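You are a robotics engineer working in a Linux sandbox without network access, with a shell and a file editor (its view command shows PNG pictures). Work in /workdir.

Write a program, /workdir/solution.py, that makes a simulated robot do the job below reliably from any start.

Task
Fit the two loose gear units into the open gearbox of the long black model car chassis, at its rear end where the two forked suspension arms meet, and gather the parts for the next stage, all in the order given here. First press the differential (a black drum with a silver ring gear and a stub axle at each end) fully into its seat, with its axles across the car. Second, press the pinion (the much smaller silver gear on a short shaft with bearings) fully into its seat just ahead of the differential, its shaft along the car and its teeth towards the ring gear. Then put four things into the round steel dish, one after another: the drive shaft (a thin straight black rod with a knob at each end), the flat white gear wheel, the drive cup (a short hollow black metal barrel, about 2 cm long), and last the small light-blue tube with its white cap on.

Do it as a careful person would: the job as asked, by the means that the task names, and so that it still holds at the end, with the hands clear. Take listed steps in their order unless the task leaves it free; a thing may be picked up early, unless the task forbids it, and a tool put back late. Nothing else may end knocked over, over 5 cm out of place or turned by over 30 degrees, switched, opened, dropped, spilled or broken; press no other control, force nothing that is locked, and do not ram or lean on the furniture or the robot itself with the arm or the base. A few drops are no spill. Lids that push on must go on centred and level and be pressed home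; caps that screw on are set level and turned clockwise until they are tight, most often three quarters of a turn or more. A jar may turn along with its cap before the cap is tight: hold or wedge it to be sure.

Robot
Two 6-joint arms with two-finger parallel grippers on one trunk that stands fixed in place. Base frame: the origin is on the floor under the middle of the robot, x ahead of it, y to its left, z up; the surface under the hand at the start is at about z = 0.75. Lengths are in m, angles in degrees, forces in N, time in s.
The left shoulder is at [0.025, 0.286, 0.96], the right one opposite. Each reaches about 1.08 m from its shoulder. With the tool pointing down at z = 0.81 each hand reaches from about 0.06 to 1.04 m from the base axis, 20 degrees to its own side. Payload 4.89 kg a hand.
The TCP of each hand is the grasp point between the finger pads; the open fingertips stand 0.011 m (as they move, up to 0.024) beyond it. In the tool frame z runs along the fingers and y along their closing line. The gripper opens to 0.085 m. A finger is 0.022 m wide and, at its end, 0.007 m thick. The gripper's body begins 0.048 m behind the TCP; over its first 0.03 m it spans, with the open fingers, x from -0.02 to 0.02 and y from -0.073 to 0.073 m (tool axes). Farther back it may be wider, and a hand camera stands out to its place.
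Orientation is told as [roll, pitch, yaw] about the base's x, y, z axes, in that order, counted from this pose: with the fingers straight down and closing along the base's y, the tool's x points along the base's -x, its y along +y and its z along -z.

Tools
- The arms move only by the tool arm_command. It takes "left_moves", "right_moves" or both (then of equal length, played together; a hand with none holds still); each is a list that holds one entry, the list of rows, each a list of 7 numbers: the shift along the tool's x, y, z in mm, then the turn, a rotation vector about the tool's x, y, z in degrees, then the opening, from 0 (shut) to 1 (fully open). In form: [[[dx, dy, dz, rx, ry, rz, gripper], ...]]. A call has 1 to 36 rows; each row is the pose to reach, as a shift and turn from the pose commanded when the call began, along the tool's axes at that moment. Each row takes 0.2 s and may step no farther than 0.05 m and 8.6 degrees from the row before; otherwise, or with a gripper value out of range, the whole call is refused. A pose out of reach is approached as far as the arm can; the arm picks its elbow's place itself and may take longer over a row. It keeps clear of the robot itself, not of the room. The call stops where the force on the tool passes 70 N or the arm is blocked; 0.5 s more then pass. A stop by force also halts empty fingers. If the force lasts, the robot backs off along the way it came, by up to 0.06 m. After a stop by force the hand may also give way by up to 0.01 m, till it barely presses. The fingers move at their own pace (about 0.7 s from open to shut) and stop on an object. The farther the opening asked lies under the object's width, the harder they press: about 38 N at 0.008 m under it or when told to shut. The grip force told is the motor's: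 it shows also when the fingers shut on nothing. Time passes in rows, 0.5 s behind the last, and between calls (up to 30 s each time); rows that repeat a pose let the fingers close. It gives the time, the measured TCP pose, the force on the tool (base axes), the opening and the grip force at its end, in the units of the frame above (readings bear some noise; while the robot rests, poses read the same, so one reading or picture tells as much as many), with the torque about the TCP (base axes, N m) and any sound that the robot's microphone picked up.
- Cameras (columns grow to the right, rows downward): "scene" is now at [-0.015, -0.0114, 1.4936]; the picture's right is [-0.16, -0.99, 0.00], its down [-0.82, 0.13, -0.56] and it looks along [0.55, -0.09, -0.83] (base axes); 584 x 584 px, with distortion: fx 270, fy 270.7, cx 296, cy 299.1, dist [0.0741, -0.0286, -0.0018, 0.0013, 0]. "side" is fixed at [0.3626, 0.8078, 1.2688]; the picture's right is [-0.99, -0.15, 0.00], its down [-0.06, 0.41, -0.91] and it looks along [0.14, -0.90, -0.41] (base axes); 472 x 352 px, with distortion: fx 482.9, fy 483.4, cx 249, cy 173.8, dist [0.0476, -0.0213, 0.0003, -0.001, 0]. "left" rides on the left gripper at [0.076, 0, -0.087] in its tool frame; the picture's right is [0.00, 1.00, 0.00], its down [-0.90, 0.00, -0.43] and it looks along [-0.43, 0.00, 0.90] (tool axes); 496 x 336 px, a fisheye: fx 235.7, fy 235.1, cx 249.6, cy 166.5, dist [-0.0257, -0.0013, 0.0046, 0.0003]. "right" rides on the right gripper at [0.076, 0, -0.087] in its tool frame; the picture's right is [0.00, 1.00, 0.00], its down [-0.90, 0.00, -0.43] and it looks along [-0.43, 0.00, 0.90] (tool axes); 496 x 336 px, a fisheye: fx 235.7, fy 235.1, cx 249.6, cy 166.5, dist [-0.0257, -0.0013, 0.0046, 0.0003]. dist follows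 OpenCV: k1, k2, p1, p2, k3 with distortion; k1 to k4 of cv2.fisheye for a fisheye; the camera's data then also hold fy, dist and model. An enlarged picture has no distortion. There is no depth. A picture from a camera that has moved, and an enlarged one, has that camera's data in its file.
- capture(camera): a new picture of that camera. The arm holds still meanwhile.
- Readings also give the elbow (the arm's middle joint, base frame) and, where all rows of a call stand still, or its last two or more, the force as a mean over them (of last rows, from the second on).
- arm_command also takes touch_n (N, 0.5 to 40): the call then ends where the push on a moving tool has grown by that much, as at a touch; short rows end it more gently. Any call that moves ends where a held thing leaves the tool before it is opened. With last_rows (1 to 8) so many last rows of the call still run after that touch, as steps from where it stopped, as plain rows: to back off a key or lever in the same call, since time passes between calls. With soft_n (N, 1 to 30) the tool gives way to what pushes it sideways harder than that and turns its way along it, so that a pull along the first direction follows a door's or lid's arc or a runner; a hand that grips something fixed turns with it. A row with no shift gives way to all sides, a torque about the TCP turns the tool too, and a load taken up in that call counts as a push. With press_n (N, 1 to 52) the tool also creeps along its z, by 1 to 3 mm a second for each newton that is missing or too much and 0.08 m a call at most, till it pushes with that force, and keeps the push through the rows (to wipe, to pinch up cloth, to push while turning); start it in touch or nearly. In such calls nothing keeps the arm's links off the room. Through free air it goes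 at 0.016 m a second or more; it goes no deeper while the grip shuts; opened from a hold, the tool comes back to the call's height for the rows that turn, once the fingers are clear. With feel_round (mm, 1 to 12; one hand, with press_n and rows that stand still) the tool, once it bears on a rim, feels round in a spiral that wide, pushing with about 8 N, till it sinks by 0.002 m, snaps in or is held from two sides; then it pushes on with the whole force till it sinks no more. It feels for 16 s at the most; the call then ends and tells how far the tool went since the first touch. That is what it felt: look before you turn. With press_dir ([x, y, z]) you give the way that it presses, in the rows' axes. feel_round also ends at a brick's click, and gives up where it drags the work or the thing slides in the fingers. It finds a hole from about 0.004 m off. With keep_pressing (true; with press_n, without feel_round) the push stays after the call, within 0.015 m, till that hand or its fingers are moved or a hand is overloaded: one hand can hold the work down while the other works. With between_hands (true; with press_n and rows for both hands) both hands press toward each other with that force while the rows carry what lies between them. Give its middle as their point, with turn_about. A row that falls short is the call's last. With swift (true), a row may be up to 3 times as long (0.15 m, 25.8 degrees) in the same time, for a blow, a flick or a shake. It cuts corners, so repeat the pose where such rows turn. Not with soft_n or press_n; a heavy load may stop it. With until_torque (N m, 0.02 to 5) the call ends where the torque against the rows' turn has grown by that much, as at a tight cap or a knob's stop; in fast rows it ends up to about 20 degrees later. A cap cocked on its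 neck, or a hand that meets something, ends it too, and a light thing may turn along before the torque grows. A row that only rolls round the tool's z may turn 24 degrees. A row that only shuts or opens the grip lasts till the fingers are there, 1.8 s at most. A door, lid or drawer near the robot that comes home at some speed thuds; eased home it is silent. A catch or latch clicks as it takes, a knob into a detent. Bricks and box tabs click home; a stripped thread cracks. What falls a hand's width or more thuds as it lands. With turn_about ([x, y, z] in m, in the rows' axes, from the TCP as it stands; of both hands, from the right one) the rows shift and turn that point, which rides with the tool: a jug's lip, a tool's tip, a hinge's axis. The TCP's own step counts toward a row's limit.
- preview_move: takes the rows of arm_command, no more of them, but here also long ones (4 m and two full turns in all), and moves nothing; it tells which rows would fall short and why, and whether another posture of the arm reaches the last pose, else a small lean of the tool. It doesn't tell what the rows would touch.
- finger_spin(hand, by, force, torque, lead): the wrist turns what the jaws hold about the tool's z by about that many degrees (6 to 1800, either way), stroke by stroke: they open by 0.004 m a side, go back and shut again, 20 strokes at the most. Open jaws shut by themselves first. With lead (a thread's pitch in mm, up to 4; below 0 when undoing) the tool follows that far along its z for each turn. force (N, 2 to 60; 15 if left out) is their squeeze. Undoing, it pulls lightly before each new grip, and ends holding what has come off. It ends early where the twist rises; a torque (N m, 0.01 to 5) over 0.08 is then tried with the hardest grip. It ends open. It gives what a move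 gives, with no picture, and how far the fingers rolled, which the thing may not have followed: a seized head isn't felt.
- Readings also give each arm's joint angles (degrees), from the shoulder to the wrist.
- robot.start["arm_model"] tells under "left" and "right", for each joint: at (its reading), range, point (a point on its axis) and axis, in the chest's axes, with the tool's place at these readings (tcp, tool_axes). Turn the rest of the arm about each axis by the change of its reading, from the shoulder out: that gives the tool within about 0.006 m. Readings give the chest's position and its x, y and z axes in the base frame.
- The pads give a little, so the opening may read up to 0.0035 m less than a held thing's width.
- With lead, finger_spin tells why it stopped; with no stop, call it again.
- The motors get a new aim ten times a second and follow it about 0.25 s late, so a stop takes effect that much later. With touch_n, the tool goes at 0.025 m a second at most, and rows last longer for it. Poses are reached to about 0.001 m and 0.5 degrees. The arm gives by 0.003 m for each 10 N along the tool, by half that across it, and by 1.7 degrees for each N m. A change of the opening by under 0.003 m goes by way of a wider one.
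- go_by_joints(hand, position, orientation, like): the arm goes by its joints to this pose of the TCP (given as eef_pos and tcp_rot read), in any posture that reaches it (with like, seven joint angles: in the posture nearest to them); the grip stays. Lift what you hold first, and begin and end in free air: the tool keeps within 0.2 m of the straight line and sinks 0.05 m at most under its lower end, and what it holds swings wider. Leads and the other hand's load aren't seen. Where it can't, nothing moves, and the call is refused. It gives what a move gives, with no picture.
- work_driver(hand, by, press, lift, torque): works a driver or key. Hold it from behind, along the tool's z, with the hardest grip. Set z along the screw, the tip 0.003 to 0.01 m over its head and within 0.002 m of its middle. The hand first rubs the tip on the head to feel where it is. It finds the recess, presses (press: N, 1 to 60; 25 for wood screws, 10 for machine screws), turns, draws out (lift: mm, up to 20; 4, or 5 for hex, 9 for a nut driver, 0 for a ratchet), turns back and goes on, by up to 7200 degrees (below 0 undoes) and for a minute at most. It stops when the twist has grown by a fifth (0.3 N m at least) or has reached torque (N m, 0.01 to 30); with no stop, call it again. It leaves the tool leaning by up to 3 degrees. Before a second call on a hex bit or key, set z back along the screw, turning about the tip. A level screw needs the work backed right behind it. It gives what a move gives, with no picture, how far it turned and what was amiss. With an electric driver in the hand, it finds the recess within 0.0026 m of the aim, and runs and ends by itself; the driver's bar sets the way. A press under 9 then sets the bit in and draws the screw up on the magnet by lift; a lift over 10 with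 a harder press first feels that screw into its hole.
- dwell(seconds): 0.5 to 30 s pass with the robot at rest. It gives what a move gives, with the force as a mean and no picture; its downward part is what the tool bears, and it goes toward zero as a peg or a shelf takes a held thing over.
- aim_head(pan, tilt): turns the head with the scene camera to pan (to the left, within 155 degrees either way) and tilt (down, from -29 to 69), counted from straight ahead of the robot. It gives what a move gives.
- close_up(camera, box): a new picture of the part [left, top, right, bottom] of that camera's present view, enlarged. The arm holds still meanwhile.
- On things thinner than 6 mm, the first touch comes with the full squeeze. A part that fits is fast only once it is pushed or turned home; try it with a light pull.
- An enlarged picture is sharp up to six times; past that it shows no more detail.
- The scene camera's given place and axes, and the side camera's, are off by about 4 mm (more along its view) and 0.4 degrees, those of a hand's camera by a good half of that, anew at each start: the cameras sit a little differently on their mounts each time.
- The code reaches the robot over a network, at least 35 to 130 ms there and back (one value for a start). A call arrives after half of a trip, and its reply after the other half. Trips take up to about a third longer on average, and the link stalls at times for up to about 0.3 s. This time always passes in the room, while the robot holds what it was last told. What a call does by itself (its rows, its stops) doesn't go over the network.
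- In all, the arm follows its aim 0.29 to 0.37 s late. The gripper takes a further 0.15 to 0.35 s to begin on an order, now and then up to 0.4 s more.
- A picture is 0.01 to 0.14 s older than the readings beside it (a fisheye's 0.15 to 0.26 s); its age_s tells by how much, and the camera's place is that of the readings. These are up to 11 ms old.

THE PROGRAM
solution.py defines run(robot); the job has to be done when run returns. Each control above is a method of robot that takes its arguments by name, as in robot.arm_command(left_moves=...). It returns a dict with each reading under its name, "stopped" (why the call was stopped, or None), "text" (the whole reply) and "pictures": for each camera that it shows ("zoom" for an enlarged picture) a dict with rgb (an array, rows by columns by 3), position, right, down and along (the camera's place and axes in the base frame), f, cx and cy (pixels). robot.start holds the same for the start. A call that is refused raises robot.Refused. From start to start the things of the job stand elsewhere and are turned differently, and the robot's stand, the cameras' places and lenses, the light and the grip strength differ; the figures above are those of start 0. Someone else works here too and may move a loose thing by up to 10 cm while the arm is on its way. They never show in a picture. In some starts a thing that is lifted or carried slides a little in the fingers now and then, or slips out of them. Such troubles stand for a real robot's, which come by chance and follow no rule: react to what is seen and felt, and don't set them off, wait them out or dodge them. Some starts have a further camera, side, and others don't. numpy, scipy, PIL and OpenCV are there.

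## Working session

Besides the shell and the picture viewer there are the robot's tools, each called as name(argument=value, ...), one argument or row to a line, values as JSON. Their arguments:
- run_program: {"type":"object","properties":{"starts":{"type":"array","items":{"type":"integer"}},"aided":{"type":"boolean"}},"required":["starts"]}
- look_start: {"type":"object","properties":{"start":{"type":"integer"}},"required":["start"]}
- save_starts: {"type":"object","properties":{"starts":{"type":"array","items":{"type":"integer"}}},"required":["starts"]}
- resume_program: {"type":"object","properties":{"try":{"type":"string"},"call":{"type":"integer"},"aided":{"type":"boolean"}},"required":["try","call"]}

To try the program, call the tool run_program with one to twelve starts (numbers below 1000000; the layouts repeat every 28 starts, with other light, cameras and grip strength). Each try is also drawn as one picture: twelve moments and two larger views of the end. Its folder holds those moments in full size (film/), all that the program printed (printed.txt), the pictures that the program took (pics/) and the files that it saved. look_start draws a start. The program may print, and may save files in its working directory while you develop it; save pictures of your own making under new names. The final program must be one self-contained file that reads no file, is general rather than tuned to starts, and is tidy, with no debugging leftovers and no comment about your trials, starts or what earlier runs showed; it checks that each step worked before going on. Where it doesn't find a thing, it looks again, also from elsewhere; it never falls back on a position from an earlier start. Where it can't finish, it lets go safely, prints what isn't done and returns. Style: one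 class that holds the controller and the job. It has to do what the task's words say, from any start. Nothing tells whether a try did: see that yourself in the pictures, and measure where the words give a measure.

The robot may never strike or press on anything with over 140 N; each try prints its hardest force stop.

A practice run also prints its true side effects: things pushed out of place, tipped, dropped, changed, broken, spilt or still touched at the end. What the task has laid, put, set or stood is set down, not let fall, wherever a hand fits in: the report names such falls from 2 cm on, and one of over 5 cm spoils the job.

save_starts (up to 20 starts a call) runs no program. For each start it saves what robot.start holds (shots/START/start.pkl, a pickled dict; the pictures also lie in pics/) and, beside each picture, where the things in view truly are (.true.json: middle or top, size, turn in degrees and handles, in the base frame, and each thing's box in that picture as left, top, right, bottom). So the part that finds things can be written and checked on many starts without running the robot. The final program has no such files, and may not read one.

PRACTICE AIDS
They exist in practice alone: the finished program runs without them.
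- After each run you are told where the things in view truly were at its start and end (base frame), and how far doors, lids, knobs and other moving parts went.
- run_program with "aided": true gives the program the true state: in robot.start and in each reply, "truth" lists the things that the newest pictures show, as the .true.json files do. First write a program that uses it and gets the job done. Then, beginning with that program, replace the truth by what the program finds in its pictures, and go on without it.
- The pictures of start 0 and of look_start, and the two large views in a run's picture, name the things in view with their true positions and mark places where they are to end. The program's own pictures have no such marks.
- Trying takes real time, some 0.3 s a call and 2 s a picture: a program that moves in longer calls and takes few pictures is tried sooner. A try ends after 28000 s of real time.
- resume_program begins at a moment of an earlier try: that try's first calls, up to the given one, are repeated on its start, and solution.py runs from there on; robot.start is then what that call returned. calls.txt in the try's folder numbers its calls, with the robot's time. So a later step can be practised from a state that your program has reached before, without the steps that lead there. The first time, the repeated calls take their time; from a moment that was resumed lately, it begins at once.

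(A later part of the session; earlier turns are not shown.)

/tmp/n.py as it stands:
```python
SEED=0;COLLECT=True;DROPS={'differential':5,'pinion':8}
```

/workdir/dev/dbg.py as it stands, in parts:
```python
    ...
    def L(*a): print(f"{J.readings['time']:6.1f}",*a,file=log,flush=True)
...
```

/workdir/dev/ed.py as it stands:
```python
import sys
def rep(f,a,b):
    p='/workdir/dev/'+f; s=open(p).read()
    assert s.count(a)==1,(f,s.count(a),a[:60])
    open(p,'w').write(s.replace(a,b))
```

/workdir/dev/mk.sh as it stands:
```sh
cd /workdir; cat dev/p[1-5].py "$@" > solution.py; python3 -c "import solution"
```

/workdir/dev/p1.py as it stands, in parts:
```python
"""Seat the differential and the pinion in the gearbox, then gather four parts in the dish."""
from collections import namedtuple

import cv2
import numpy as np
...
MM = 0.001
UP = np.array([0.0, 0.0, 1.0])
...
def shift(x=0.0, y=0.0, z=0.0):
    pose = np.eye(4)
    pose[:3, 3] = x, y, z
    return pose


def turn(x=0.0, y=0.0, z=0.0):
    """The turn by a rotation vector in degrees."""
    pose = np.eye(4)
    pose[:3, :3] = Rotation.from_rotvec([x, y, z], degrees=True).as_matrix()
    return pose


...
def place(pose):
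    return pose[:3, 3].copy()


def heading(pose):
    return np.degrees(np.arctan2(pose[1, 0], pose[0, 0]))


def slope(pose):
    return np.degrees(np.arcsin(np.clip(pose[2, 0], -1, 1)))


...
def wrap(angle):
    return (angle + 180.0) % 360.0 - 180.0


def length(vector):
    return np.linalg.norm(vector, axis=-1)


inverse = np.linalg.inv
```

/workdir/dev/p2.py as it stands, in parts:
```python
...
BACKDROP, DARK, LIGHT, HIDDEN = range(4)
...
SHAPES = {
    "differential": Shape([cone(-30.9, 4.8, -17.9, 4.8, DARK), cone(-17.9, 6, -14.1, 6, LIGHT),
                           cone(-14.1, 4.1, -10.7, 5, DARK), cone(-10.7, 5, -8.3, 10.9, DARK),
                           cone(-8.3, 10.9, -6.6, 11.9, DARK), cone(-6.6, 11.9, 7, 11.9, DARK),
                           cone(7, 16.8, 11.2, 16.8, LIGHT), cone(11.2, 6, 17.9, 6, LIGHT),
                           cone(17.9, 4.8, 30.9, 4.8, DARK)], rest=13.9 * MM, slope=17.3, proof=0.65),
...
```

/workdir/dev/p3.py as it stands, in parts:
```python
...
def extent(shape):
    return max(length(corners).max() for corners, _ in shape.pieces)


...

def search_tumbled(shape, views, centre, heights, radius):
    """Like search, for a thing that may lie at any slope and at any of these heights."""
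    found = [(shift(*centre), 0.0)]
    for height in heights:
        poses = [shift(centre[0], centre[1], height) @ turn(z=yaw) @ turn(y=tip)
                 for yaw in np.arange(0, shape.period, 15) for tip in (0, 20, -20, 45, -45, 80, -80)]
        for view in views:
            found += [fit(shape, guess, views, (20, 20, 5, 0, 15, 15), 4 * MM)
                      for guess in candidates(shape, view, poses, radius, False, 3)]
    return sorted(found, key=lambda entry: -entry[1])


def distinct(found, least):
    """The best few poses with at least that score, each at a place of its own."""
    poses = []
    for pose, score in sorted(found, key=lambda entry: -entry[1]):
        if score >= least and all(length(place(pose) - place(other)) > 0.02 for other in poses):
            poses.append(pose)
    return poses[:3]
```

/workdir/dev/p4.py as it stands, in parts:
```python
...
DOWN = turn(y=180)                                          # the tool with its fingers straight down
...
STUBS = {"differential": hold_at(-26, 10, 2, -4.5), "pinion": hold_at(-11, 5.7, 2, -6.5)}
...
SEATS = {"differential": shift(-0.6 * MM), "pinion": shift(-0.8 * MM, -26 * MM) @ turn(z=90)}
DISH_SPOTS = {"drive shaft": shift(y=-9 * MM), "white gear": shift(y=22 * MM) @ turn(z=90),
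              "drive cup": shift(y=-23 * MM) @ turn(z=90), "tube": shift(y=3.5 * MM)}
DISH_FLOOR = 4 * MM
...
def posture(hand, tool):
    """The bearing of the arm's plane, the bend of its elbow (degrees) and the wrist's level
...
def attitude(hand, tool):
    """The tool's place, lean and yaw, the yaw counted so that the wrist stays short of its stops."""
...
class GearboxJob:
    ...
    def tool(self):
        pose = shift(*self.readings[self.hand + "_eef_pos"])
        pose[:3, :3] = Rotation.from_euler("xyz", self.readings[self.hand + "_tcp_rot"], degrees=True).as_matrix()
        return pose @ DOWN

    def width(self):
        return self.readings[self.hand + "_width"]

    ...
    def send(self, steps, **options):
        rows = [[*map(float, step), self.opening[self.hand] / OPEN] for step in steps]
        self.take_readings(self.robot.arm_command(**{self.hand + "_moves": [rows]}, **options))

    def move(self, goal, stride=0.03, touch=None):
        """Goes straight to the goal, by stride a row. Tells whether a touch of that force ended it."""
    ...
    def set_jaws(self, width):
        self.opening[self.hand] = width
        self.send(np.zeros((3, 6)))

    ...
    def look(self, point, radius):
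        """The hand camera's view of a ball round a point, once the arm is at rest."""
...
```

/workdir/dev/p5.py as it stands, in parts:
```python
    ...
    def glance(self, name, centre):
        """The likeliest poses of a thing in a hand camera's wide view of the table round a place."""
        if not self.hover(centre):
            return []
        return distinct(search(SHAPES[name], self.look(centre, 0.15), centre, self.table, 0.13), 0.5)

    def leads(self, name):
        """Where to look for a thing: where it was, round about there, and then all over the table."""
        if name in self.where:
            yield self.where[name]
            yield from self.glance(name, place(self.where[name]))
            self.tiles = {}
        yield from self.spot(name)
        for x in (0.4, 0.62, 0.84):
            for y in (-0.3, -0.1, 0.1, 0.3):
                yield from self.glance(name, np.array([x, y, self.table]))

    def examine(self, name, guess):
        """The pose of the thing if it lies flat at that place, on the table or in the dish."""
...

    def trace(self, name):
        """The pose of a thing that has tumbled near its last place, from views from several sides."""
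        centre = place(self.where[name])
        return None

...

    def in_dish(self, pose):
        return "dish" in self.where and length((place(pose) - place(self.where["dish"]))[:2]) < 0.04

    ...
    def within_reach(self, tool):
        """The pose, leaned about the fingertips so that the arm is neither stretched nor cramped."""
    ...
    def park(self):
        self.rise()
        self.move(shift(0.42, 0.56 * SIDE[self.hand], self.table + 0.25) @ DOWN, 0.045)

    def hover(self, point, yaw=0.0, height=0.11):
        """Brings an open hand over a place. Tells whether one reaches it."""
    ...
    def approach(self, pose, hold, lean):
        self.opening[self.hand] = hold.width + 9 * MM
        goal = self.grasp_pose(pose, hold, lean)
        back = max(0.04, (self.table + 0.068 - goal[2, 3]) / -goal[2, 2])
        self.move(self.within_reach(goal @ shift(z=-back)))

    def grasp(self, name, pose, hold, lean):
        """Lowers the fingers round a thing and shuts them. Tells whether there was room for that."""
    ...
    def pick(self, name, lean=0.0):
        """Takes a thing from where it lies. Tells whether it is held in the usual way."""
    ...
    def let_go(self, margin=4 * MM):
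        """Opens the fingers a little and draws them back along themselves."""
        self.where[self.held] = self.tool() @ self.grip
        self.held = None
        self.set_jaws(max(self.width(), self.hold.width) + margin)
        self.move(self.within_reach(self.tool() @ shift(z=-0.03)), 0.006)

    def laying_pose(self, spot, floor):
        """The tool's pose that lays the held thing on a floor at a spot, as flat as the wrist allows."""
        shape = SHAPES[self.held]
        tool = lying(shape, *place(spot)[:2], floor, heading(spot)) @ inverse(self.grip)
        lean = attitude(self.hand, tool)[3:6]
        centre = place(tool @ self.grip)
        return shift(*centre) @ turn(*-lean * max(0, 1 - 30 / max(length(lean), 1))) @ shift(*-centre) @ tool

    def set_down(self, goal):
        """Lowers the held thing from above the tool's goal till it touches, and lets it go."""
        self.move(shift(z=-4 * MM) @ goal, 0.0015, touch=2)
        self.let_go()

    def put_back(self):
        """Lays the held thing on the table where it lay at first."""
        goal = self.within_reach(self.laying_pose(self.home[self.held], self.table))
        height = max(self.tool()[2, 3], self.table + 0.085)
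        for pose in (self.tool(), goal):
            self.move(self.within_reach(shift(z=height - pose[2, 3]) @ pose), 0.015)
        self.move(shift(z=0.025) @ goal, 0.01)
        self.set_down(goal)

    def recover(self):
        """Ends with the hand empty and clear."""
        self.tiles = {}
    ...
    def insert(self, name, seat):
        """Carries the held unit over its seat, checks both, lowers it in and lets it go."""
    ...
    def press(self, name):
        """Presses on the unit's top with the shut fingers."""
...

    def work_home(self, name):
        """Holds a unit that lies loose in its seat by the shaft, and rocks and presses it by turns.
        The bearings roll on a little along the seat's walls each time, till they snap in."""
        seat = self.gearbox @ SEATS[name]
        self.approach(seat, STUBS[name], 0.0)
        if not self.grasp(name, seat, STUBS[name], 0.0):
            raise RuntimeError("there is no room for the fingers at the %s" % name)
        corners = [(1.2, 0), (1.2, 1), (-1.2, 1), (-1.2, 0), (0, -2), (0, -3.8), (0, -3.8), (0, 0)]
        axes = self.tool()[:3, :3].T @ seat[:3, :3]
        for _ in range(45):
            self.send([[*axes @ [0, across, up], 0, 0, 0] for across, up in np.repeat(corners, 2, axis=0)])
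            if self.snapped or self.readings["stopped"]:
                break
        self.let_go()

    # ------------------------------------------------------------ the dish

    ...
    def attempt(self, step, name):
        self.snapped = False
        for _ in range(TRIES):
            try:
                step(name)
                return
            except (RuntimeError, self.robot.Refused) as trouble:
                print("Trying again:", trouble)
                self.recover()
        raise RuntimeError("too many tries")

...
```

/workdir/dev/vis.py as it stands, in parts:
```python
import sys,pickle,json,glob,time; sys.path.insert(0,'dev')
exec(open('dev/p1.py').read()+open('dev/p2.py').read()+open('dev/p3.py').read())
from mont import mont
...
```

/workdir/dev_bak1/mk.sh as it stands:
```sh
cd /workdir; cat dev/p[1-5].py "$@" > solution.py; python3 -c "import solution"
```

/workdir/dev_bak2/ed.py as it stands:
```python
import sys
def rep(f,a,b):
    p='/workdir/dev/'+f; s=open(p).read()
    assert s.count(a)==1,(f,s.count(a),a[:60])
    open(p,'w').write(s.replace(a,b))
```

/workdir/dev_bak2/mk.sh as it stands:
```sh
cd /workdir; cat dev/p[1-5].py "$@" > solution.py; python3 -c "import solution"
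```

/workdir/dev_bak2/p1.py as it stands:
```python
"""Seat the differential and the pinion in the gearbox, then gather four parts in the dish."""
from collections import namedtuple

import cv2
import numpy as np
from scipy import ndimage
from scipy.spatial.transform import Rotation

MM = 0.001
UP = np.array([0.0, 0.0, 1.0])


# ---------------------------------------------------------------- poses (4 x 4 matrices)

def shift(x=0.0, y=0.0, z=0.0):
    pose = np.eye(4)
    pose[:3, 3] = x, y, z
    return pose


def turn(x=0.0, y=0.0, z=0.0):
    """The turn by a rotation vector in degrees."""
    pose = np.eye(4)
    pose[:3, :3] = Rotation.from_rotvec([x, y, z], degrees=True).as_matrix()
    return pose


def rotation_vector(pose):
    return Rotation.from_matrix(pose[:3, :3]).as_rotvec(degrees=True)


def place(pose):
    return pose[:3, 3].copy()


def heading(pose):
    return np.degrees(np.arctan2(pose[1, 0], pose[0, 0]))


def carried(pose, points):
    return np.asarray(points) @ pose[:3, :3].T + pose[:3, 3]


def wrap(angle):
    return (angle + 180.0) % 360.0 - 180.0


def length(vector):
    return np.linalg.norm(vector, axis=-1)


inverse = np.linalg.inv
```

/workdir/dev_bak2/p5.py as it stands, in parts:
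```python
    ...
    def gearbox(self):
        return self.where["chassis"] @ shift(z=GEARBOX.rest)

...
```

```bash
cd /workdir; cat > /tmp/e.py <<'E'
import sys; sys.path.insert(0,'dev')
from ed import rep
rep('dev/p1.py','from collections import namedtuple\n','from collections import namedtuple\nfrom itertools import chain\n')
rep('dev/p3.py','''def search_tumbled(shape, views, centre, heights, radius):
    """Like search, for a thing that may lie at any slope and at any of these heights."""
    found = [(shift(*centre), 0.0)]
    for height in heights:
        poses = [shift(centre[0], centre[1], height) @ turn(z=yaw) @ turn(y=tip)
''','''def search_tumbled(shape, views, centre, radius):
    """Like search, for a thing that may lie at any slope, on any ground and a little higher or lower."""
    shape, found = shape._replace(backdrop=BACKDROP), [(shift(*centre), 0.0)]
    for height in (-0.013, 0, 0.013):
        poses = [shift(*centre + height * UP) @ turn(z=yaw) @ turn(y=tip)
''')
rep('dev/p5.py','''            yield self.where[name]
            yield from self.glance(name, place(self.where[name]))
            self.tiles = {}
''','''            yield self.where[name]
            yield from self.glance(name, place(self.where[name]))
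            yield from distinct(self.trace(name, place(self.where[name]), 0.09), 0.45)
            self.tiles = {}
''')
s=open('dev/p5.py').read()
a=s.index('    def trace(self'); b=s.index('    def in_dish(')
s=s[:a]+'''    def recognise(self, name, guess):
        """The pose of the thing if it lies at that place, flat or tumbled."""
        flat = self.examine(name, guess)
        if flat is not None and self.in_dish(flat):
            return flat
        for pose, score in self.trace(name, place(guess if flat is None else flat), 0.012)[:1]:
            if score > SHAPES[name].proof and (flat is None or length(place(pose) - place(flat)) > 3 * MM):
                return pose
        return flat

    def find(self, name):
        """Looks for a loose thing and gives its pose."""
        for guess in chain(self.leads(name), self.leads(name)):
            pose = self.recognise(name, guess)
            if pose is not None:
                self.where[name] = pose
                return pose
        raise LookupError("the %s is nowhere in sight" % name)

'''+s[b:]
a=s.index('    def leads(')
s=s[:a]+'''    def trace(self, name, centre, radius):
        """Scored poses, from views from two sides, of a thing that may have fallen from the hand near a place."""
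        shape = SHAPES[name]
        if name not in self.home or shape.flat:
            return []
        centre = np.array([centre[0], centre[1], self.table + shape.rest + 0.013])
        views = [self.look(centre, radius + extent(shape) + 0.008) for yaw in (0, 90) if self.hover(centre, yaw)]
        return search_tumbled(shape, views, centre, radius)

'''+s[a:]
open('dev/p5.py','w').write(s)
E
python3 /tmp/e.py; grep -n "def seat" -A18 dev/p5.py
```

```text
232:    def seat(self, name):
233-        """Takes one gear unit a step towards its seat, from wherever it is."""
234-        if self.snapped:
235-            return
236-        self.find_gearbox()
237-        off = inverse(self.gearbox @ SEATS[name]) @ self.find(name)
238-        self.choose_hand(place(self.where[name]), place(self.gearbox))
239-        lean = self.lean_at(self.gearbox @ SEATS[name] @ shift(HOLDS[name][0].at, 0, 0.022))
240-        if length(place(off)) < 2.5 * MM and off[0, 0] > 0.99:
241-            self.work_home(name)
242-        elif self.pick(name, lean if name == "differential" else 0.0):
243-            self.insert(name, SEATS[name] @ turn(x=0.0 if name == "differential" else -lean))
244-            self.press(name)
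245-        else:
246-            raise RuntimeError("the %s needs a better hold" % name)
247-        if not self.snapped:
248-            raise RuntimeError("the %s hasn't snapped in" % name)
249-
250-    def lean_at(self, tips):Traceback (most recent call last):
  File "/tmp/e.py", line 3, in <module>
    rep('dev/p1.py','from collections import namedtuple\n','from collections import namedtuple\nfrom itertools import chain\n')
    ~~~^^^^^^^^^^^^^^^^^^^^^^^^^^^^^^^^^^^^^^^^^^^^^^^^^^^^^^^^^^^^^^^^^^^^^^^^^^^^^^^^^^^^^^^^^^^^^^^^^^^^^^^^^^^^^^^^^^^^^^^^
  File "/workdir/dev/ed.py", line 3, in rep
    p='/workdir/dev/'+f; s=open(p).read()
                           ~~~~^^^
FileNotFoundError: [Errno 2] No such file or directory: '/workdir/dev/dev/p1.py'
```

```bash
cd /workdir; sed -i "s#rep('dev/#rep('#" /tmp/e.py; python3 /tmp/e.py; cat > /tmp/e.py <<'E'
import sys; sys.path.insert(0,'dev')
from ed import rep
rep('p5.py','''        if length(place(off)) < 2.5 * MM and off[0, 0] > 0.99:
            self.work_home(name)
        elif self.pick(name, lean if name == "differential" else 0.0):
            self.insert(name, SEATS[name] @ turn(x=0.0 if name == "differential" else -lean))
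            self.press(name)
        else:
            raise RuntimeError("the %s needs a better hold" % name)
''','''        if np.all(np.abs(place(off)) < np.multiply((5, 2, 3), MM)) and off[0, 0] > 0.99:
            self.work_home(name, off[0, 3])
        elif self.pick(name, lean if name == "differential" else 0.0):
            self.insert(name, SEATS[name] @ turn(x=0.0 if name == "differential" else -lean))
        else:
            raise RuntimeError("the %s needs a better hold" % name)
        self.press(name)
''')
s=open('dev/p5.py').read()
a=s.index('    def work_home(self'); b=s.index('    # ------------------------------------------------------------ the dish')
s=s[:a]+'''    def work_home(self, name, along):
        """Holds a unit that lies loose in its seat, so far along its axis, by the shaft, and presses and rocks
        it by turns. The bearings roll on a little along the seat's walls each time, till they snap in."""
        pose = self.gearbox @ SEATS[name] @ shift(along)
        self.approach(pose, STUBS[name], 0.0)
        if not self.grasp(name, pose, STUBS[name], 0.0):
            raise RuntimeError("there is no room for the fingers at the %s" % name)
        axes = self.tool()[:3, :3].T @ pose[:3, :3]
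        centring = [(0, 0, 1.5), (-along / MM, 0, 1.5), (-along / MM, 0, 0)]
        rocking = [(0, 0, -2), (0, 0, -3.8), (0, 0, -3.8), (0, 1.2, 0), (0, 1.2, 1.5), (0, -1.2, 1.5), (0, -1.2, 0),
                   (0, 0, 0)]
        for path in [centring] + 16 * [rocking]:
            self.send([[*axes @ step, 0, 0, 0] for step in np.repeat(path, 2, axis=0)])
            if self.snapped or self.readings["stopped"]:
                break
        self.let_go()

'''+s[b:]
open('dev/p5.py','w').write(s)
E
python3 /tmp/e.py; cat runs/021_start9/log.txt | cut -c1-170; cat runs/019_start10/log.txt | cut -c1-170
```

```text
down [-30.9   0.   -2. ] [0.0, -0.9, -0.2] 0.0157 [0.893, -0.085, 0.782] -179.0 25 -2.4  
shut [-30.9   0.   -1.7] [0.3, -0.8, 0.9] 0.01 [0.893, -0.085, 0.782] -179.0 25 -4.4  
wig [-30.9  -0.5  -1.8] [-0.8, -0.2, 0.6] 0.0097 [0.893, -0.086, 0.782] -179.0 60 -39.4  
wig [-30.4  -0.5  -1.6] [-0.6, -0.7, 2.8] 0.0097 [0.893, -0.086, 0.782] -179.0 93 -72.5  
wig [-30.5  -0.6  -1.8] [-0.1, -0.5, 0.6] 0.0097 [0.893, -0.086, 0.782] -179.0 120 -100.3  
wig [-31.3  -0.5  -1.8] [0.1, -0.3, 1.4] 0.0097 [0.892, -0.086, 0.782] -179.0 150 -130.1  
wig [-31.6   0.1  -1.9] [0.4, -0.8, 0.8] 0.0097 [0.892, -0.085, 0.782] -179.0 176 -164.0  
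wig [-30.8  -0.6  -1.9] [0.2, 0.4, -0.9] 0.0097 [0.893, -0.086, 0.782] -179.0 150 -190.4  
wig [-30.4  -0.2  -1.9] [0.6, -1.5, 0.8] 0.0097 [0.893, -0.085, 0.782] -179.0 118 -222.0  
wig [-30.9  -0.1  -2. ] [-0.3, 0.0, 0.7] 0.0097 [0.893, -0.085, 0.782] -179.0 90 -250.7  
wig [-31.7  -0.4  -2. ] [0.4, -0.3, 1.2] 0.0097 [0.892, -0.085, 0.782] -179.0 59 -281.6  
wig [-30.9  -0.4  -1.7] [0.6, -0.4, 1.1] 0.0097 [0.893, -0.085, 0.782] -179.0 28 -313.3  
wig [-30.6  -0.6  -1.4] [-0.5, -1.6, 0.2] 0.0097 [0.893, -0.086, 0.782] -179.0 0 -341.3 SNAP 
free [-31.6  -0.1  10.3] [-0.5, -0.2, -0.1] 0.0151 [0.893, -0.086, 0.782] -179.0 0 -342.1 SNAP 
down [ -1.  -44.3  -2. ] [0.0, -0.7, 0.0] 0.0119 [0.834, -0.01, 0.782] 92.0 90 -0.1  
shut [ -1.1 -44.6  -2. ] [-0.1, -0.4, 0.1] 0.0054 [0.834, -0.01, 0.782] -170.0 88 -1.9  
wig [ -1.1 -43.5  -2.2] [0.6, -0.7, 0.3] 0.0054 [0.834, -0.009, 0.782] -177.0 53 -37.0  
wig [ -0.5 -44.3  -2. ] [0.9, 0.3, 0.7] 0.0054 [0.834, -0.01, 0.782] -178.0 30 -60.6  
wig [ -0.4 -43.9  -1.7] [0.8, 0.1, 0.8] 0.0054 [0.834, -0.01, 0.782] -178.0 0 -89.9 SNAP 
free [ -1.1 -43.7  10.1] [-0.3, 0.6, -0.4] 0.0121 [0.834, -0.01, 0.782] -178.0 0 -89.7 SNAP 
```

```bash
cd /workdir; cat > /tmp/e.py <<'E'
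import sys; sys.path.insert(0,'dev')
from ed import rep
rep('p5.py','''        centring = [(0, 0, 1.5), (-along / MM, 0, 1.5), (-along / MM, 0, 0)]
        rocking = [(0, 0, -2), (0, 0, -3.8), (0, 0, -3.8), (0, 1.2, 0), (0, 1.2, 1.5), (0, -1.2, 1.5), (0, -1.2, 0),
                   (0, 0, 0)]
''','''        pressing = (-1.8, -3.6, -3.6, 0)
        centring = [(0, 0, 1.5)] + [(-along / MM, 0, up) for up in (1.5, *pressing)]
        rocking = [(0, 1.2, 0), (0, 1.2, 1.5), (0, -1.2, 1.5), (0, -1.2, 0)] + [(0, 0, up) for up in pressing]
''')
rep('p5.py','''        self.set_down(goal)
        if not self.in_dish(self.find(name)):
            raise RuntimeError("the %s is not in the dish" % name)
''','''        self.set_down(goal)
        if not self.in_dish(self.find(name)):
            raise RuntimeError("the %s is not in the dish" % name)
''')
rep('p5.py','''        except (RuntimeError, self.robot.Refused) as trouble:
            print("Not done: %s (%s)" % (", ".join(name for _, name in steps), trouble))
        self.park()
''','''        except (RuntimeError, LookupError, self.robot.Refused) as trouble:
            print("Not done: %s (%s)" % (", ".join(name for _, name in steps), trouble))
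        try:
            self.recover()
            self.park()
        except (RuntimeError, self.robot.Refused) as trouble:
            print("The %s hand isn't parked (%s)" % (self.hand, trouble))
''')
E
python3 /tmp/e.py; sh dev/mk.sh dev/dbg.py
```

```text
(no output)
```

run_program(
  starts=[9,10,19,20],
  aided=true,
)

```text
start 9: the program ran to its end; ended at 421 s after 210 calls; force stops 0; side effects: none; picture: runs/023_start9/film.png
truly, at the start (base frame, m): model car chassis middle [0.893, -0.271, 0.766], turned -179.0 degrees; drive shaft middle [0.494, -0.22, 0.753], turned -174.0 degrees; steel parts dish middle [0.499, -0.025, 0.76], turned -102.0 degrees; spur gear middle [0.42, -0.237, 0.752], turned -84.0 degrees; drive cup middle [0.804, 0.032, 0.756], turned 47.0 degrees; thread lock tube middle [0.729, 0.138, 0.756], turned 39.0 degrees; small screwdriver middle [0.635, 0.214, 0.758], turned 7.0 degrees; steel washer middle [0.501, 0.001, 0.755], turned -62.0 degrees; 3 mm silver hex key middle [0.612, 0.259, 0.751], turned -10.0 degrees; pinion shaft middle [0.6, -0.049, 0.756], turned to -0.0 degrees (shut 0.0, open 360.0); crown gear middle [0.617, -0.15, 0.765], turned to -0.0 degrees (shut 0.0, open 360.0); differential middle [0.614, -0.15, 0.764], turned 180.0 degrees; art brush middle [0.665, 0.33, 0.755], turned 2.0 degrees; gearbox cover middle [0.738, -0.282, 0.761], turned 176.0 degrees; art brush middle [0.65, 0.358, 0.755], turned -1.0 degrees; model rear wing middle [0.74, -0.5, 0.781], turned -6.0 degrees
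truly, at the end (base frame, m): model car chassis middle [0.893, -0.271, 0.766], turned -179.0 degrees; drive shaft middle [0.497, -0.035, 0.757], turned -180.0 degrees; steel parts dish middle [0.499, -0.025, 0.76], turned -102.0 degrees; spur gear middle [0.497, -0.001, 0.758], turned -1.0 degrees; drive cup middle [0.498, -0.049, 0.76], turned 0.0 degrees; thread lock tube middle [0.497, -0.023, 0.76], turned -91.0 degrees; instruction sheet middle [0.385, 0.6, 0.75], its own corners [[0.273, 0.663, 0.75], [0.288, 0.515, 0.75], [0.497, 0.537, 0.75], [0.482, 0.685, 0.75]], 100% lying open; hub carrier middle [0.568, -0.564, 0.766], turned -70.0 degrees; hub carrier middle [0.567, -0.611, 0.766], turned -120.0 degrees; model shock absorber middle [0.567, -0.665, 0.757], turned -90.0 degrees; parts scale tare button middle [0.579, 0.445, 0.769], slid to -0.0 (shut 0.0, open 0.002); shock absorber rod middle [0.592, -0.665, 0.757], slid to -0.0 (shut 0.0, open 0.011); model shock absorber middle [0.567, -0.7, 0.757], turned -90.0 degrees; tester switch middle [0.64, -0.64, 0.78], slid to 0.0 (shut 0.0, open 0.01); shock absorber rod middle [0.592, -0.7, 0.757], slid to -0.0 (shut 0.0, open 0.011); tester knob middle [0.67, -0.645, 0.782], turned to 45.0 degrees (shut 0.0, open 135.0)
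truly, parts that move: pinion shaft turns from 0 (shut) to 360 (open) degrees: -0 at the start, -0 to 0.1 on the way, 0.1 at the end; crown gear turns from 0 (shut) to 360 (open) degrees: -0 at the start, -0 to 2.2 on the way, 1.6 at the end; parts scale tare button slides from 0 (shut) to 2 (open) mm: -0 at the start, -0 to -0 on the way, -0 at the end; shock absorber rod slides from 0 (shut) to 11 (open) mm: -0 at the start, -0 to -0 on the way, -0 at the end; tester switch slides from 0 (shut) to 10 (open) mm: 0 at the start, 0 to 0 on the way, 0 at the end; tester knob turns from 0 (shut) to 135 (open) degrees: 45 at the start, 45 to 45 on the way, 45 at the end; right suspension arm turns from 0 (shut) to 22 (open) degrees: -0 at the start, -0 to -0 on the way, -0 at the end; left suspension arm turns from 0 (shut) to 22 (open) degrees: -0 at the start, -0 to -0 on the way, -0 at the end

start 10: the program ran to its end; ended at 418 s after 212 calls; force stops 0; side effects: none; picture: runs/023_start10/film.png
truly, at the start (base frame, m): model car chassis middle [0.843, -0.171, 0.766], turned -179.0 degrees; drive shaft middle [0.433, -0.164, 0.753], turned -172.0 degrees; steel parts dish middle [0.444, 0.025, 0.76], turned 40.0 degrees; spur gear middle [0.403, -0.237, 0.752], turned -141.0 degrees; drive cup middle [0.754, 0.132, 0.756], turned 47.0 degrees; thread lock tube middle [0.679, 0.238, 0.756], turned 39.0 degrees; white cap middle [0.66, 0.261, 0.758], turned 39.0 degrees; gearbox cover middle [0.688, -0.182, 0.761], turned 176.0 degrees; small screwdriver middle [0.585, 0.314, 0.758], turned 7.0 degrees; 3 mm silver hex key middle [0.562, 0.359, 0.751], turned -10.0 degrees; model rear wing middle [0.69, -0.4, 0.781], turned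 -6.0 degrees; crown gear middle [0.567, -0.05, 0.765], turned to -0.0 degrees (shut 0.0, open 360.0); differential middle [0.564, -0.05, 0.764], turned 180.0 degrees; art brush middle [0.615, 0.43, 0.755], turned 2.0 degrees; grease pot lid middle [0.75, 0.47, 0.779], turned -80.0 degrees; 2 mm black hex key middle [0.65, 0.075, 0.751], turned -102.0 degrees
truly, at the end (base frame, m): model car chassis middle [0.843, -0.171, 0.766], turned -179.0 degrees; drive shaft middle [0.444, 0.016, 0.757], turned 180.0 degrees; steel parts dish middle [0.444, 0.025, 0.76], turned 40.0 degrees; spur gear middle [0.444, 0.049, 0.756], turned -57.0 degrees; drive cup middle [0.444, 0.002, 0.76], turned 0.0 degrees; thread lock tube middle [0.443, 0.028, 0.76], turned -95.0 degrees; wheel nut middle [0.515, -0.51, 0.78], turned -120.0 degrees; parts scale tare button middle [0.529, 0.545, 0.769], slid to -0.0 (shut 0.0, open 0.002); model shock absorber middle [0.516, -0.565, 0.757], turned -90.0 degrees; model shock absorber middle [0.516, -0.6, 0.757], turned -90.0 degrees; hub carrier middle [0.517, -0.512, 0.766], turned -120.0 degrees; shock absorber rod middle [0.542, -0.565, 0.757], slid to -0.0 (shut 0.0, open 0.011); shock absorber rod middle [0.542, -0.6, 0.757], slid to -0.0 (shut 0.0, open 0.011); tester switch middle [0.59, -0.54, 0.78], slid to 0.0 (shut 0.0, open 0.01); hub carrier middle [0.518, -0.464, 0.766], turned -70.0 degrees; tester knob middle [0.62, -0.545, 0.782], turned to 45.0 degrees (shut 0.0, open 135.0)
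truly, parts that move: crown gear turns from 0 (shut) to 360 (open) degrees: -0 at the start, -3.6 to 0.2 on the way, -3.6 at the end; parts scale tare button slides from 0 (shut) to 2 (open) mm: -0 at the start, -0 to -0 on the way, -0 at the end; shock absorber rod slides from 0 (shut) to 11 (open) mm: -0 at the start, -0 to -0 on the way, -0 at the end; tester switch slides from 0 (shut) to 10 (open) mm: 0 at the start, 0 to 0 on the way, 0 at the end; tester knob turns from 0 (shut) to 135 (open) degrees: 45 at the start, 45 to 45 on the way, 45 at the end; right suspension arm turns from 0 (shut) to 22 (open) degrees: -0 at the start, -0 to -0 on the way, -0 at the end; left suspension arm turns from 0 (shut) to 22 (open) degrees: -0 at the start, -0 to -0 on the way, -0 at the end; pinion shaft turns from 0 (shut) to 360 (open) degrees: -0 at the start, -0 to -0 on the way, 0 at the end

start 19: the program ran to its end; ended at 401 s after 206 calls; force stops 0; side effects: none; picture: runs/023_start19/film.png
truly, at the start (base frame, m): model car chassis middle [0.843, -0.221, 0.766], turned -179.0 degrees; drive shaft middle [0.42, -0.284, 0.753], turned 145.0 degrees; steel parts dish middle [0.44, -0.059, 0.76], turned 14.0 degrees; spur gear middle [0.341, -0.293, 0.752], turned -40.0 degrees; drive cup middle [0.754, 0.082, 0.756], turned 47.0 degrees; thread lock tube middle [0.679, 0.188, 0.756], turned 39.0 degrees; model rear wing middle [0.69, -0.45, 0.781], turned -6.0 degrees; gearbox cover middle [0.688, -0.232, 0.761], turned 176.0 degrees; small screwdriver middle [0.585, 0.264, 0.758], turned 7.0 degrees; white cap middle [0.66, 0.211, 0.758], turned 39.0 degrees; pinion shaft middle [0.55, 0.001, 0.756], turned to -0.0 degrees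 (shut 0.0, open 360.0); pinion in its bearings middle [0.55, 0.0, 0.756], turned 180.0 degrees; nine volt battery middle [0.669, -0.579, 0.778], turned -90.0 degrees; 2 mm black hex key middle [0.65, 0.025, 0.751], turned -102.0 degrees; 3 mm silver hex key middle [0.562, 0.309, 0.751], turned -10.0 degrees; wheel nut middle [0.515, -0.515, 0.78], turned -70.0 degrees
truly, at the end (base frame, m): model car chassis middle [0.843, -0.221, 0.766], turned -180.0 degrees; drive shaft middle [0.44, -0.068, 0.758], turned -179.0 degrees; steel parts dish middle [0.44, -0.059, 0.76], turned 14.0 degrees; spur gear middle [0.44, -0.036, 0.756], turned 49.0 degrees; drive cup middle [0.439, -0.084, 0.76], turned 0.0 degrees; thread lock tube middle [0.438, -0.059, 0.76], turned -92.0 degrees; wheel nut middle [0.515, -0.56, 0.78], turned -120.0 degrees; wheel nut middle [0.515, -0.515, 0.78], turned -70.0 degrees; hub carrier middle [0.517, -0.562, 0.766], turned -120.0 degrees; hub carrier middle [0.518, -0.514, 0.766], turned -70.0 degrees; parts scale tare button middle [0.529, 0.495, 0.769], slid to -0.0 (shut 0.0, open 0.002); model shock absorber middle [0.516, -0.615, 0.757], turned -90.0 degrees; shock absorber rod middle [0.542, -0.615, 0.757], slid to -0.0 (shut 0.0, open 0.011); model shock absorber middle [0.516, -0.65, 0.757], turned -90.0 degrees; tester switch middle [0.59, -0.59, 0.78], slid to 0.0 (shut 0.0, open 0.01); instruction sheet middle [0.335, 0.65, 0.75], its own corners [[0.223, 0.713, 0.75], [0.238, 0.565, 0.75], [0.447, 0.587, 0.75], [0.432, 0.734, 0.75]], 100% lying open
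truly, parts that move: pinion shaft turns from 0 (shut) to 360 (open) degrees: -0 at the start, -0 to -0 on the way, -0 at the end; parts scale tare button slides from 0 (shut) to 2 (open) mm: -0 at the start, -0 to -0 on the way, -0 at the end; tester knob turns from 0 (shut) to 135 (open) degrees: 45 at the start, 45 to 45 on the way, 45 at the end; tester switch slides from 0 (shut) to 10 (open) mm: 0 at the start, 0 to 0 on the way, 0 at the end; shock absorber rod slides from 0 (shut) to 11 (open) mm: -0 at the start, -0 to -0 on the way, -0 at the end; right suspension arm turns from 0 (shut) to 22 (open) degrees: -0 at the start, -0 to -0 on the way, -0 at the end; left suspension arm turns from 0 (shut) to 22 (open) degrees: -0 at the start, -0 to -0 on the way, -0 at the end; crown gear turns from 0 (shut) to 360 (open) degrees: -0 at the start, -1.6 to -0 on the way, -1.3 at the end

start 20: the program ran to its end; ended at 391 s after 201 calls; force stops 0; side effects: none; picture: runs/023_start20/film.png
truly, at the start (base frame, m): model car chassis middle [0.843, -0.221, 0.766], turned -179.0 degrees; drive shaft middle [0.451, -0.288, 0.753], turned -48.0 degrees; steel parts dish middle [0.44, -0.064, 0.76], turned -42.0 degrees; spur gear middle [0.399, -0.231, 0.752], turned -136.0 degrees; drive cup middle [0.754, 0.082, 0.756], turned 47.0 degrees; thread lock tube middle [0.679, 0.188, 0.756], turned 39.0 degrees; white cap middle [0.66, 0.211, 0.758], turned 39.0 degrees; cocktail stick middle [0.723, 0.192, 0.751], turned -18.0 degrees; small screwdriver middle [0.585, 0.264, 0.758], turned 7.0 degrees; cocktail stick middle [0.785, 0.225, 0.751], turned -59.0 degrees; 2 mm black hex key middle [0.65, 0.025, 0.751], turned -102.0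 degrees; cocktail stick middle [0.8, 0.23, 0.751], turned -50.0 degrees; 3 mm silver hex key middle [0.562, 0.309, 0.751], turned -10.0 degrees; hub carrier middle [0.518, -0.514, 0.766], turned -70.0 degrees; model rear wing middle [0.69, -0.45, 0.781], turned -6.0 degrees; pinion shaft middle [0.55, 0.001, 0.756], turned to -0.0 degrees (shut 0.0, open 360.0)
truly, at the end (base frame, m): model car chassis middle [0.843, -0.221, 0.766], turned -179.0 degrees; drive shaft middle [0.439, -0.074, 0.757], turned 0.0 degrees; steel parts dish middle [0.44, -0.064, 0.76], turned -42.0 degrees; spur gear middle [0.44, -0.041, 0.758], turned -55.0 degrees; drive cup middle [0.439, -0.09, 0.76], turned 0.0 degrees; thread lock tube middle [0.438, -0.062, 0.76], turned -93.0 degrees; hub carrier middle [0.517, -0.561, 0.766], turned -120.0 degrees; parts scale tare button middle [0.529, 0.495, 0.769], slid to -0.0 (shut 0.0, open 0.002); hub carrier middle [0.518, -0.514, 0.766], turned -70.0 degrees; model shock absorber middle [0.517, -0.615, 0.757], turned -90.0 degrees; model shock absorber middle [0.517, -0.65, 0.757], turned -90.0 degrees; instruction sheet middle [0.335, 0.65, 0.75], its own corners [[0.223, 0.713, 0.75], [0.238, 0.565, 0.75], [0.447, 0.587, 0.75], [0.432, 0.735, 0.75]], 100% lying open; shock absorber rod middle [0.542, -0.65, 0.757], slid to -0.0 (shut 0.0, open 0.011); tester knob middle [0.62, -0.595, 0.782], turned to 45.0 degrees (shut 0.0, open 135.0); parts scale middle [0.615, 0.55, 0.759], turned -90.0 degrees; servo tester middle [0.631, -0.595, 0.763], turned -90.0 degrees
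truly, parts that move: pinion shaft turns from 0 (shut) to 360 (open) degrees: -0 at the start, -0 to -0 on the way, -0 at the end; parts scale tare button slides from 0 (shut) to 2 (open) mm: -0 at the start, -0 to -0 on the way, -0 at the end; tester switch slides from 0 (shut) to 10 (open) mm: 0 at the start, 0 to 0 on the way, 0 at the end; tester knob turns from 0 (shut) to 135 (open) degrees: 45 at the start, 45 to 45 on the way, 45 at the end; shock absorber rod slides from 0 (shut) to 11 (open) mm: -0 at the start, -0 to -0 on the way, -0 at the end; left suspension arm turns from 0 (shut) to 22 (open) degrees: -0 at the start, -0 to -0 on the way, -0 at the end; right suspension arm turns from 0 (shut) to 22 (open) degrees: -0 at the start, -0 to -0 on the way, -0 at the end; crown gear turns from 0 (shut) to 360 (open) degrees: -0 at the start, -0 to 7.7 on the way, 7.7 at the end
```

```bash
cd /workdir; cat dev/sum.sh; sh dev/sum.sh 023; cat runs/023_*/printed.txt; cp -r dev dev_bak3
```

```text
for d in runs/$1_start*; do echo "$d: $(cat $d/short.txt) | snaps $(grep -c 'snap' $d/log.txt) | $(grep 'Not done' $d/printed.txt)"; done
runs/023_start10:  | snaps 2 | 
runs/023_start19:  | snaps 2 | 
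runs/023_start20:  | snaps 2 | 
runs/023_start9:  | snaps 2 | 
```

```bash
cd /workdir; cat > dev/h_mix.py <<'E'

TRIES=25
def hook(J,L,S):
    import builtins
    globals()['print']=lambda *a,**k: builtins.print(*a,**k) if 'file' in k or 'Trying' not in str(a[0]) else None
    rng=np.random.default_rng(int(J.readings['left_eef_pos'][0]*1e4)+SEED); left=dict(DROPS); moves=dict(MOVES)
    TN={'differential':'differential','pinion':'pinion in its bearings','drive shaft':'drive shaft','white gear':'spur gear','drive cup':'drive cup','tube':'thread lock tube','dish':'steel parts dish'}
    pk=J.pick
    def pick(name,*a):
        if moves.get(name):
            moves[name]-=1; t=rng.uniform(0,6.3); r=rng.uniform(.02,.1); L('MOVE',name,round(r*1000))
            J.where[name]=shift(r*np.cos(t),r*np.sin(t))@J.where[name]
        try: o=pk(name,*a); S['bad']=0
        except RuntimeError:
            S['bad']=S.get('bad',0)+1
            if S['bad']>3: raise LookupError('gave up')
            raise
        if not o or not left.get(name): return o
        left[name]-=1
        if name in SEATS: goal=shift(z=.025)@J.gearbox@SEATS[name]@inverse(J.grip)
        else:
            spot=shift(*place(J.where['dish']))@DISH_SPOTS[name]
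            if abs(wrap(heading(spot)-posture(J.hand,spot@DOWN).bearing))>90: spot=spot@turn(z=180)
            goal=shift(z=.029)@J.within_reach(J.laying_pose(spot,J.table+DISH_FLOOR))
        f=np.clip(rng.uniform(*SPAN),0,1); a0,a1=attitude(J.hand,J.tool()),attitude(J.hand,goal); on=a0+(a1-a0)*f; on[2]=a1[2]
        if name in SEATS: J.move(shift(z=on[2]-a0[2])@J.tool())
        J.move(shift(*on[:3])@turn(*on[3:6])@turn(z=on[6])@DOWN,.02)
        L('DROP',name,round(f,2)); J.set_jaws(J.width()+.01); J.move(J.within_reach(J.tool()@shift(z=-.025)),.01); J.set_jaws(0)
        raise RuntimeError('injected drop')
    J.pick=pick
    fd=J.find
    def find(name):
        n=S['n']; o=fd(name); t=S['truth'].get(TN[name])
        if S['n']-n>1 or t and length(place(o)-t['centre'])>.005: L('FOUND',name,'looks',S['n']-n,place(o)*1000,round(heading(o)),round(slope(o)),'truth',*([t['centre'],t['yaw'],t['tilt']] if t else []))
        return o
    J.find=find
E
echo "SEED=0;SPAN=(-.1,1.25);DROPS={'differential':1,'pinion':1,'drive shaft':1,'white gear':1,'drive cup':2,'tube':1};MOVES={k:1 for k in DROPS}" > /tmp/n.py; sh dev/mk.sh dev/dbg.py /tmp/n.py dev/h_mix.py
cat > dev/sum2.sh <<'E'
for d in runs/$1_start*; do echo == $d; grep -E "DROP|MOVE|FOUND|EXC|work_home|heard" $d/log.txt | grep -v "injected" | sed 's/  */ /g; s/ ! .*F .* w [0-9.]*//' | cut -c1-150; cat $d/printed.txt | tail -5; done
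E
```

```text
(no output)
```

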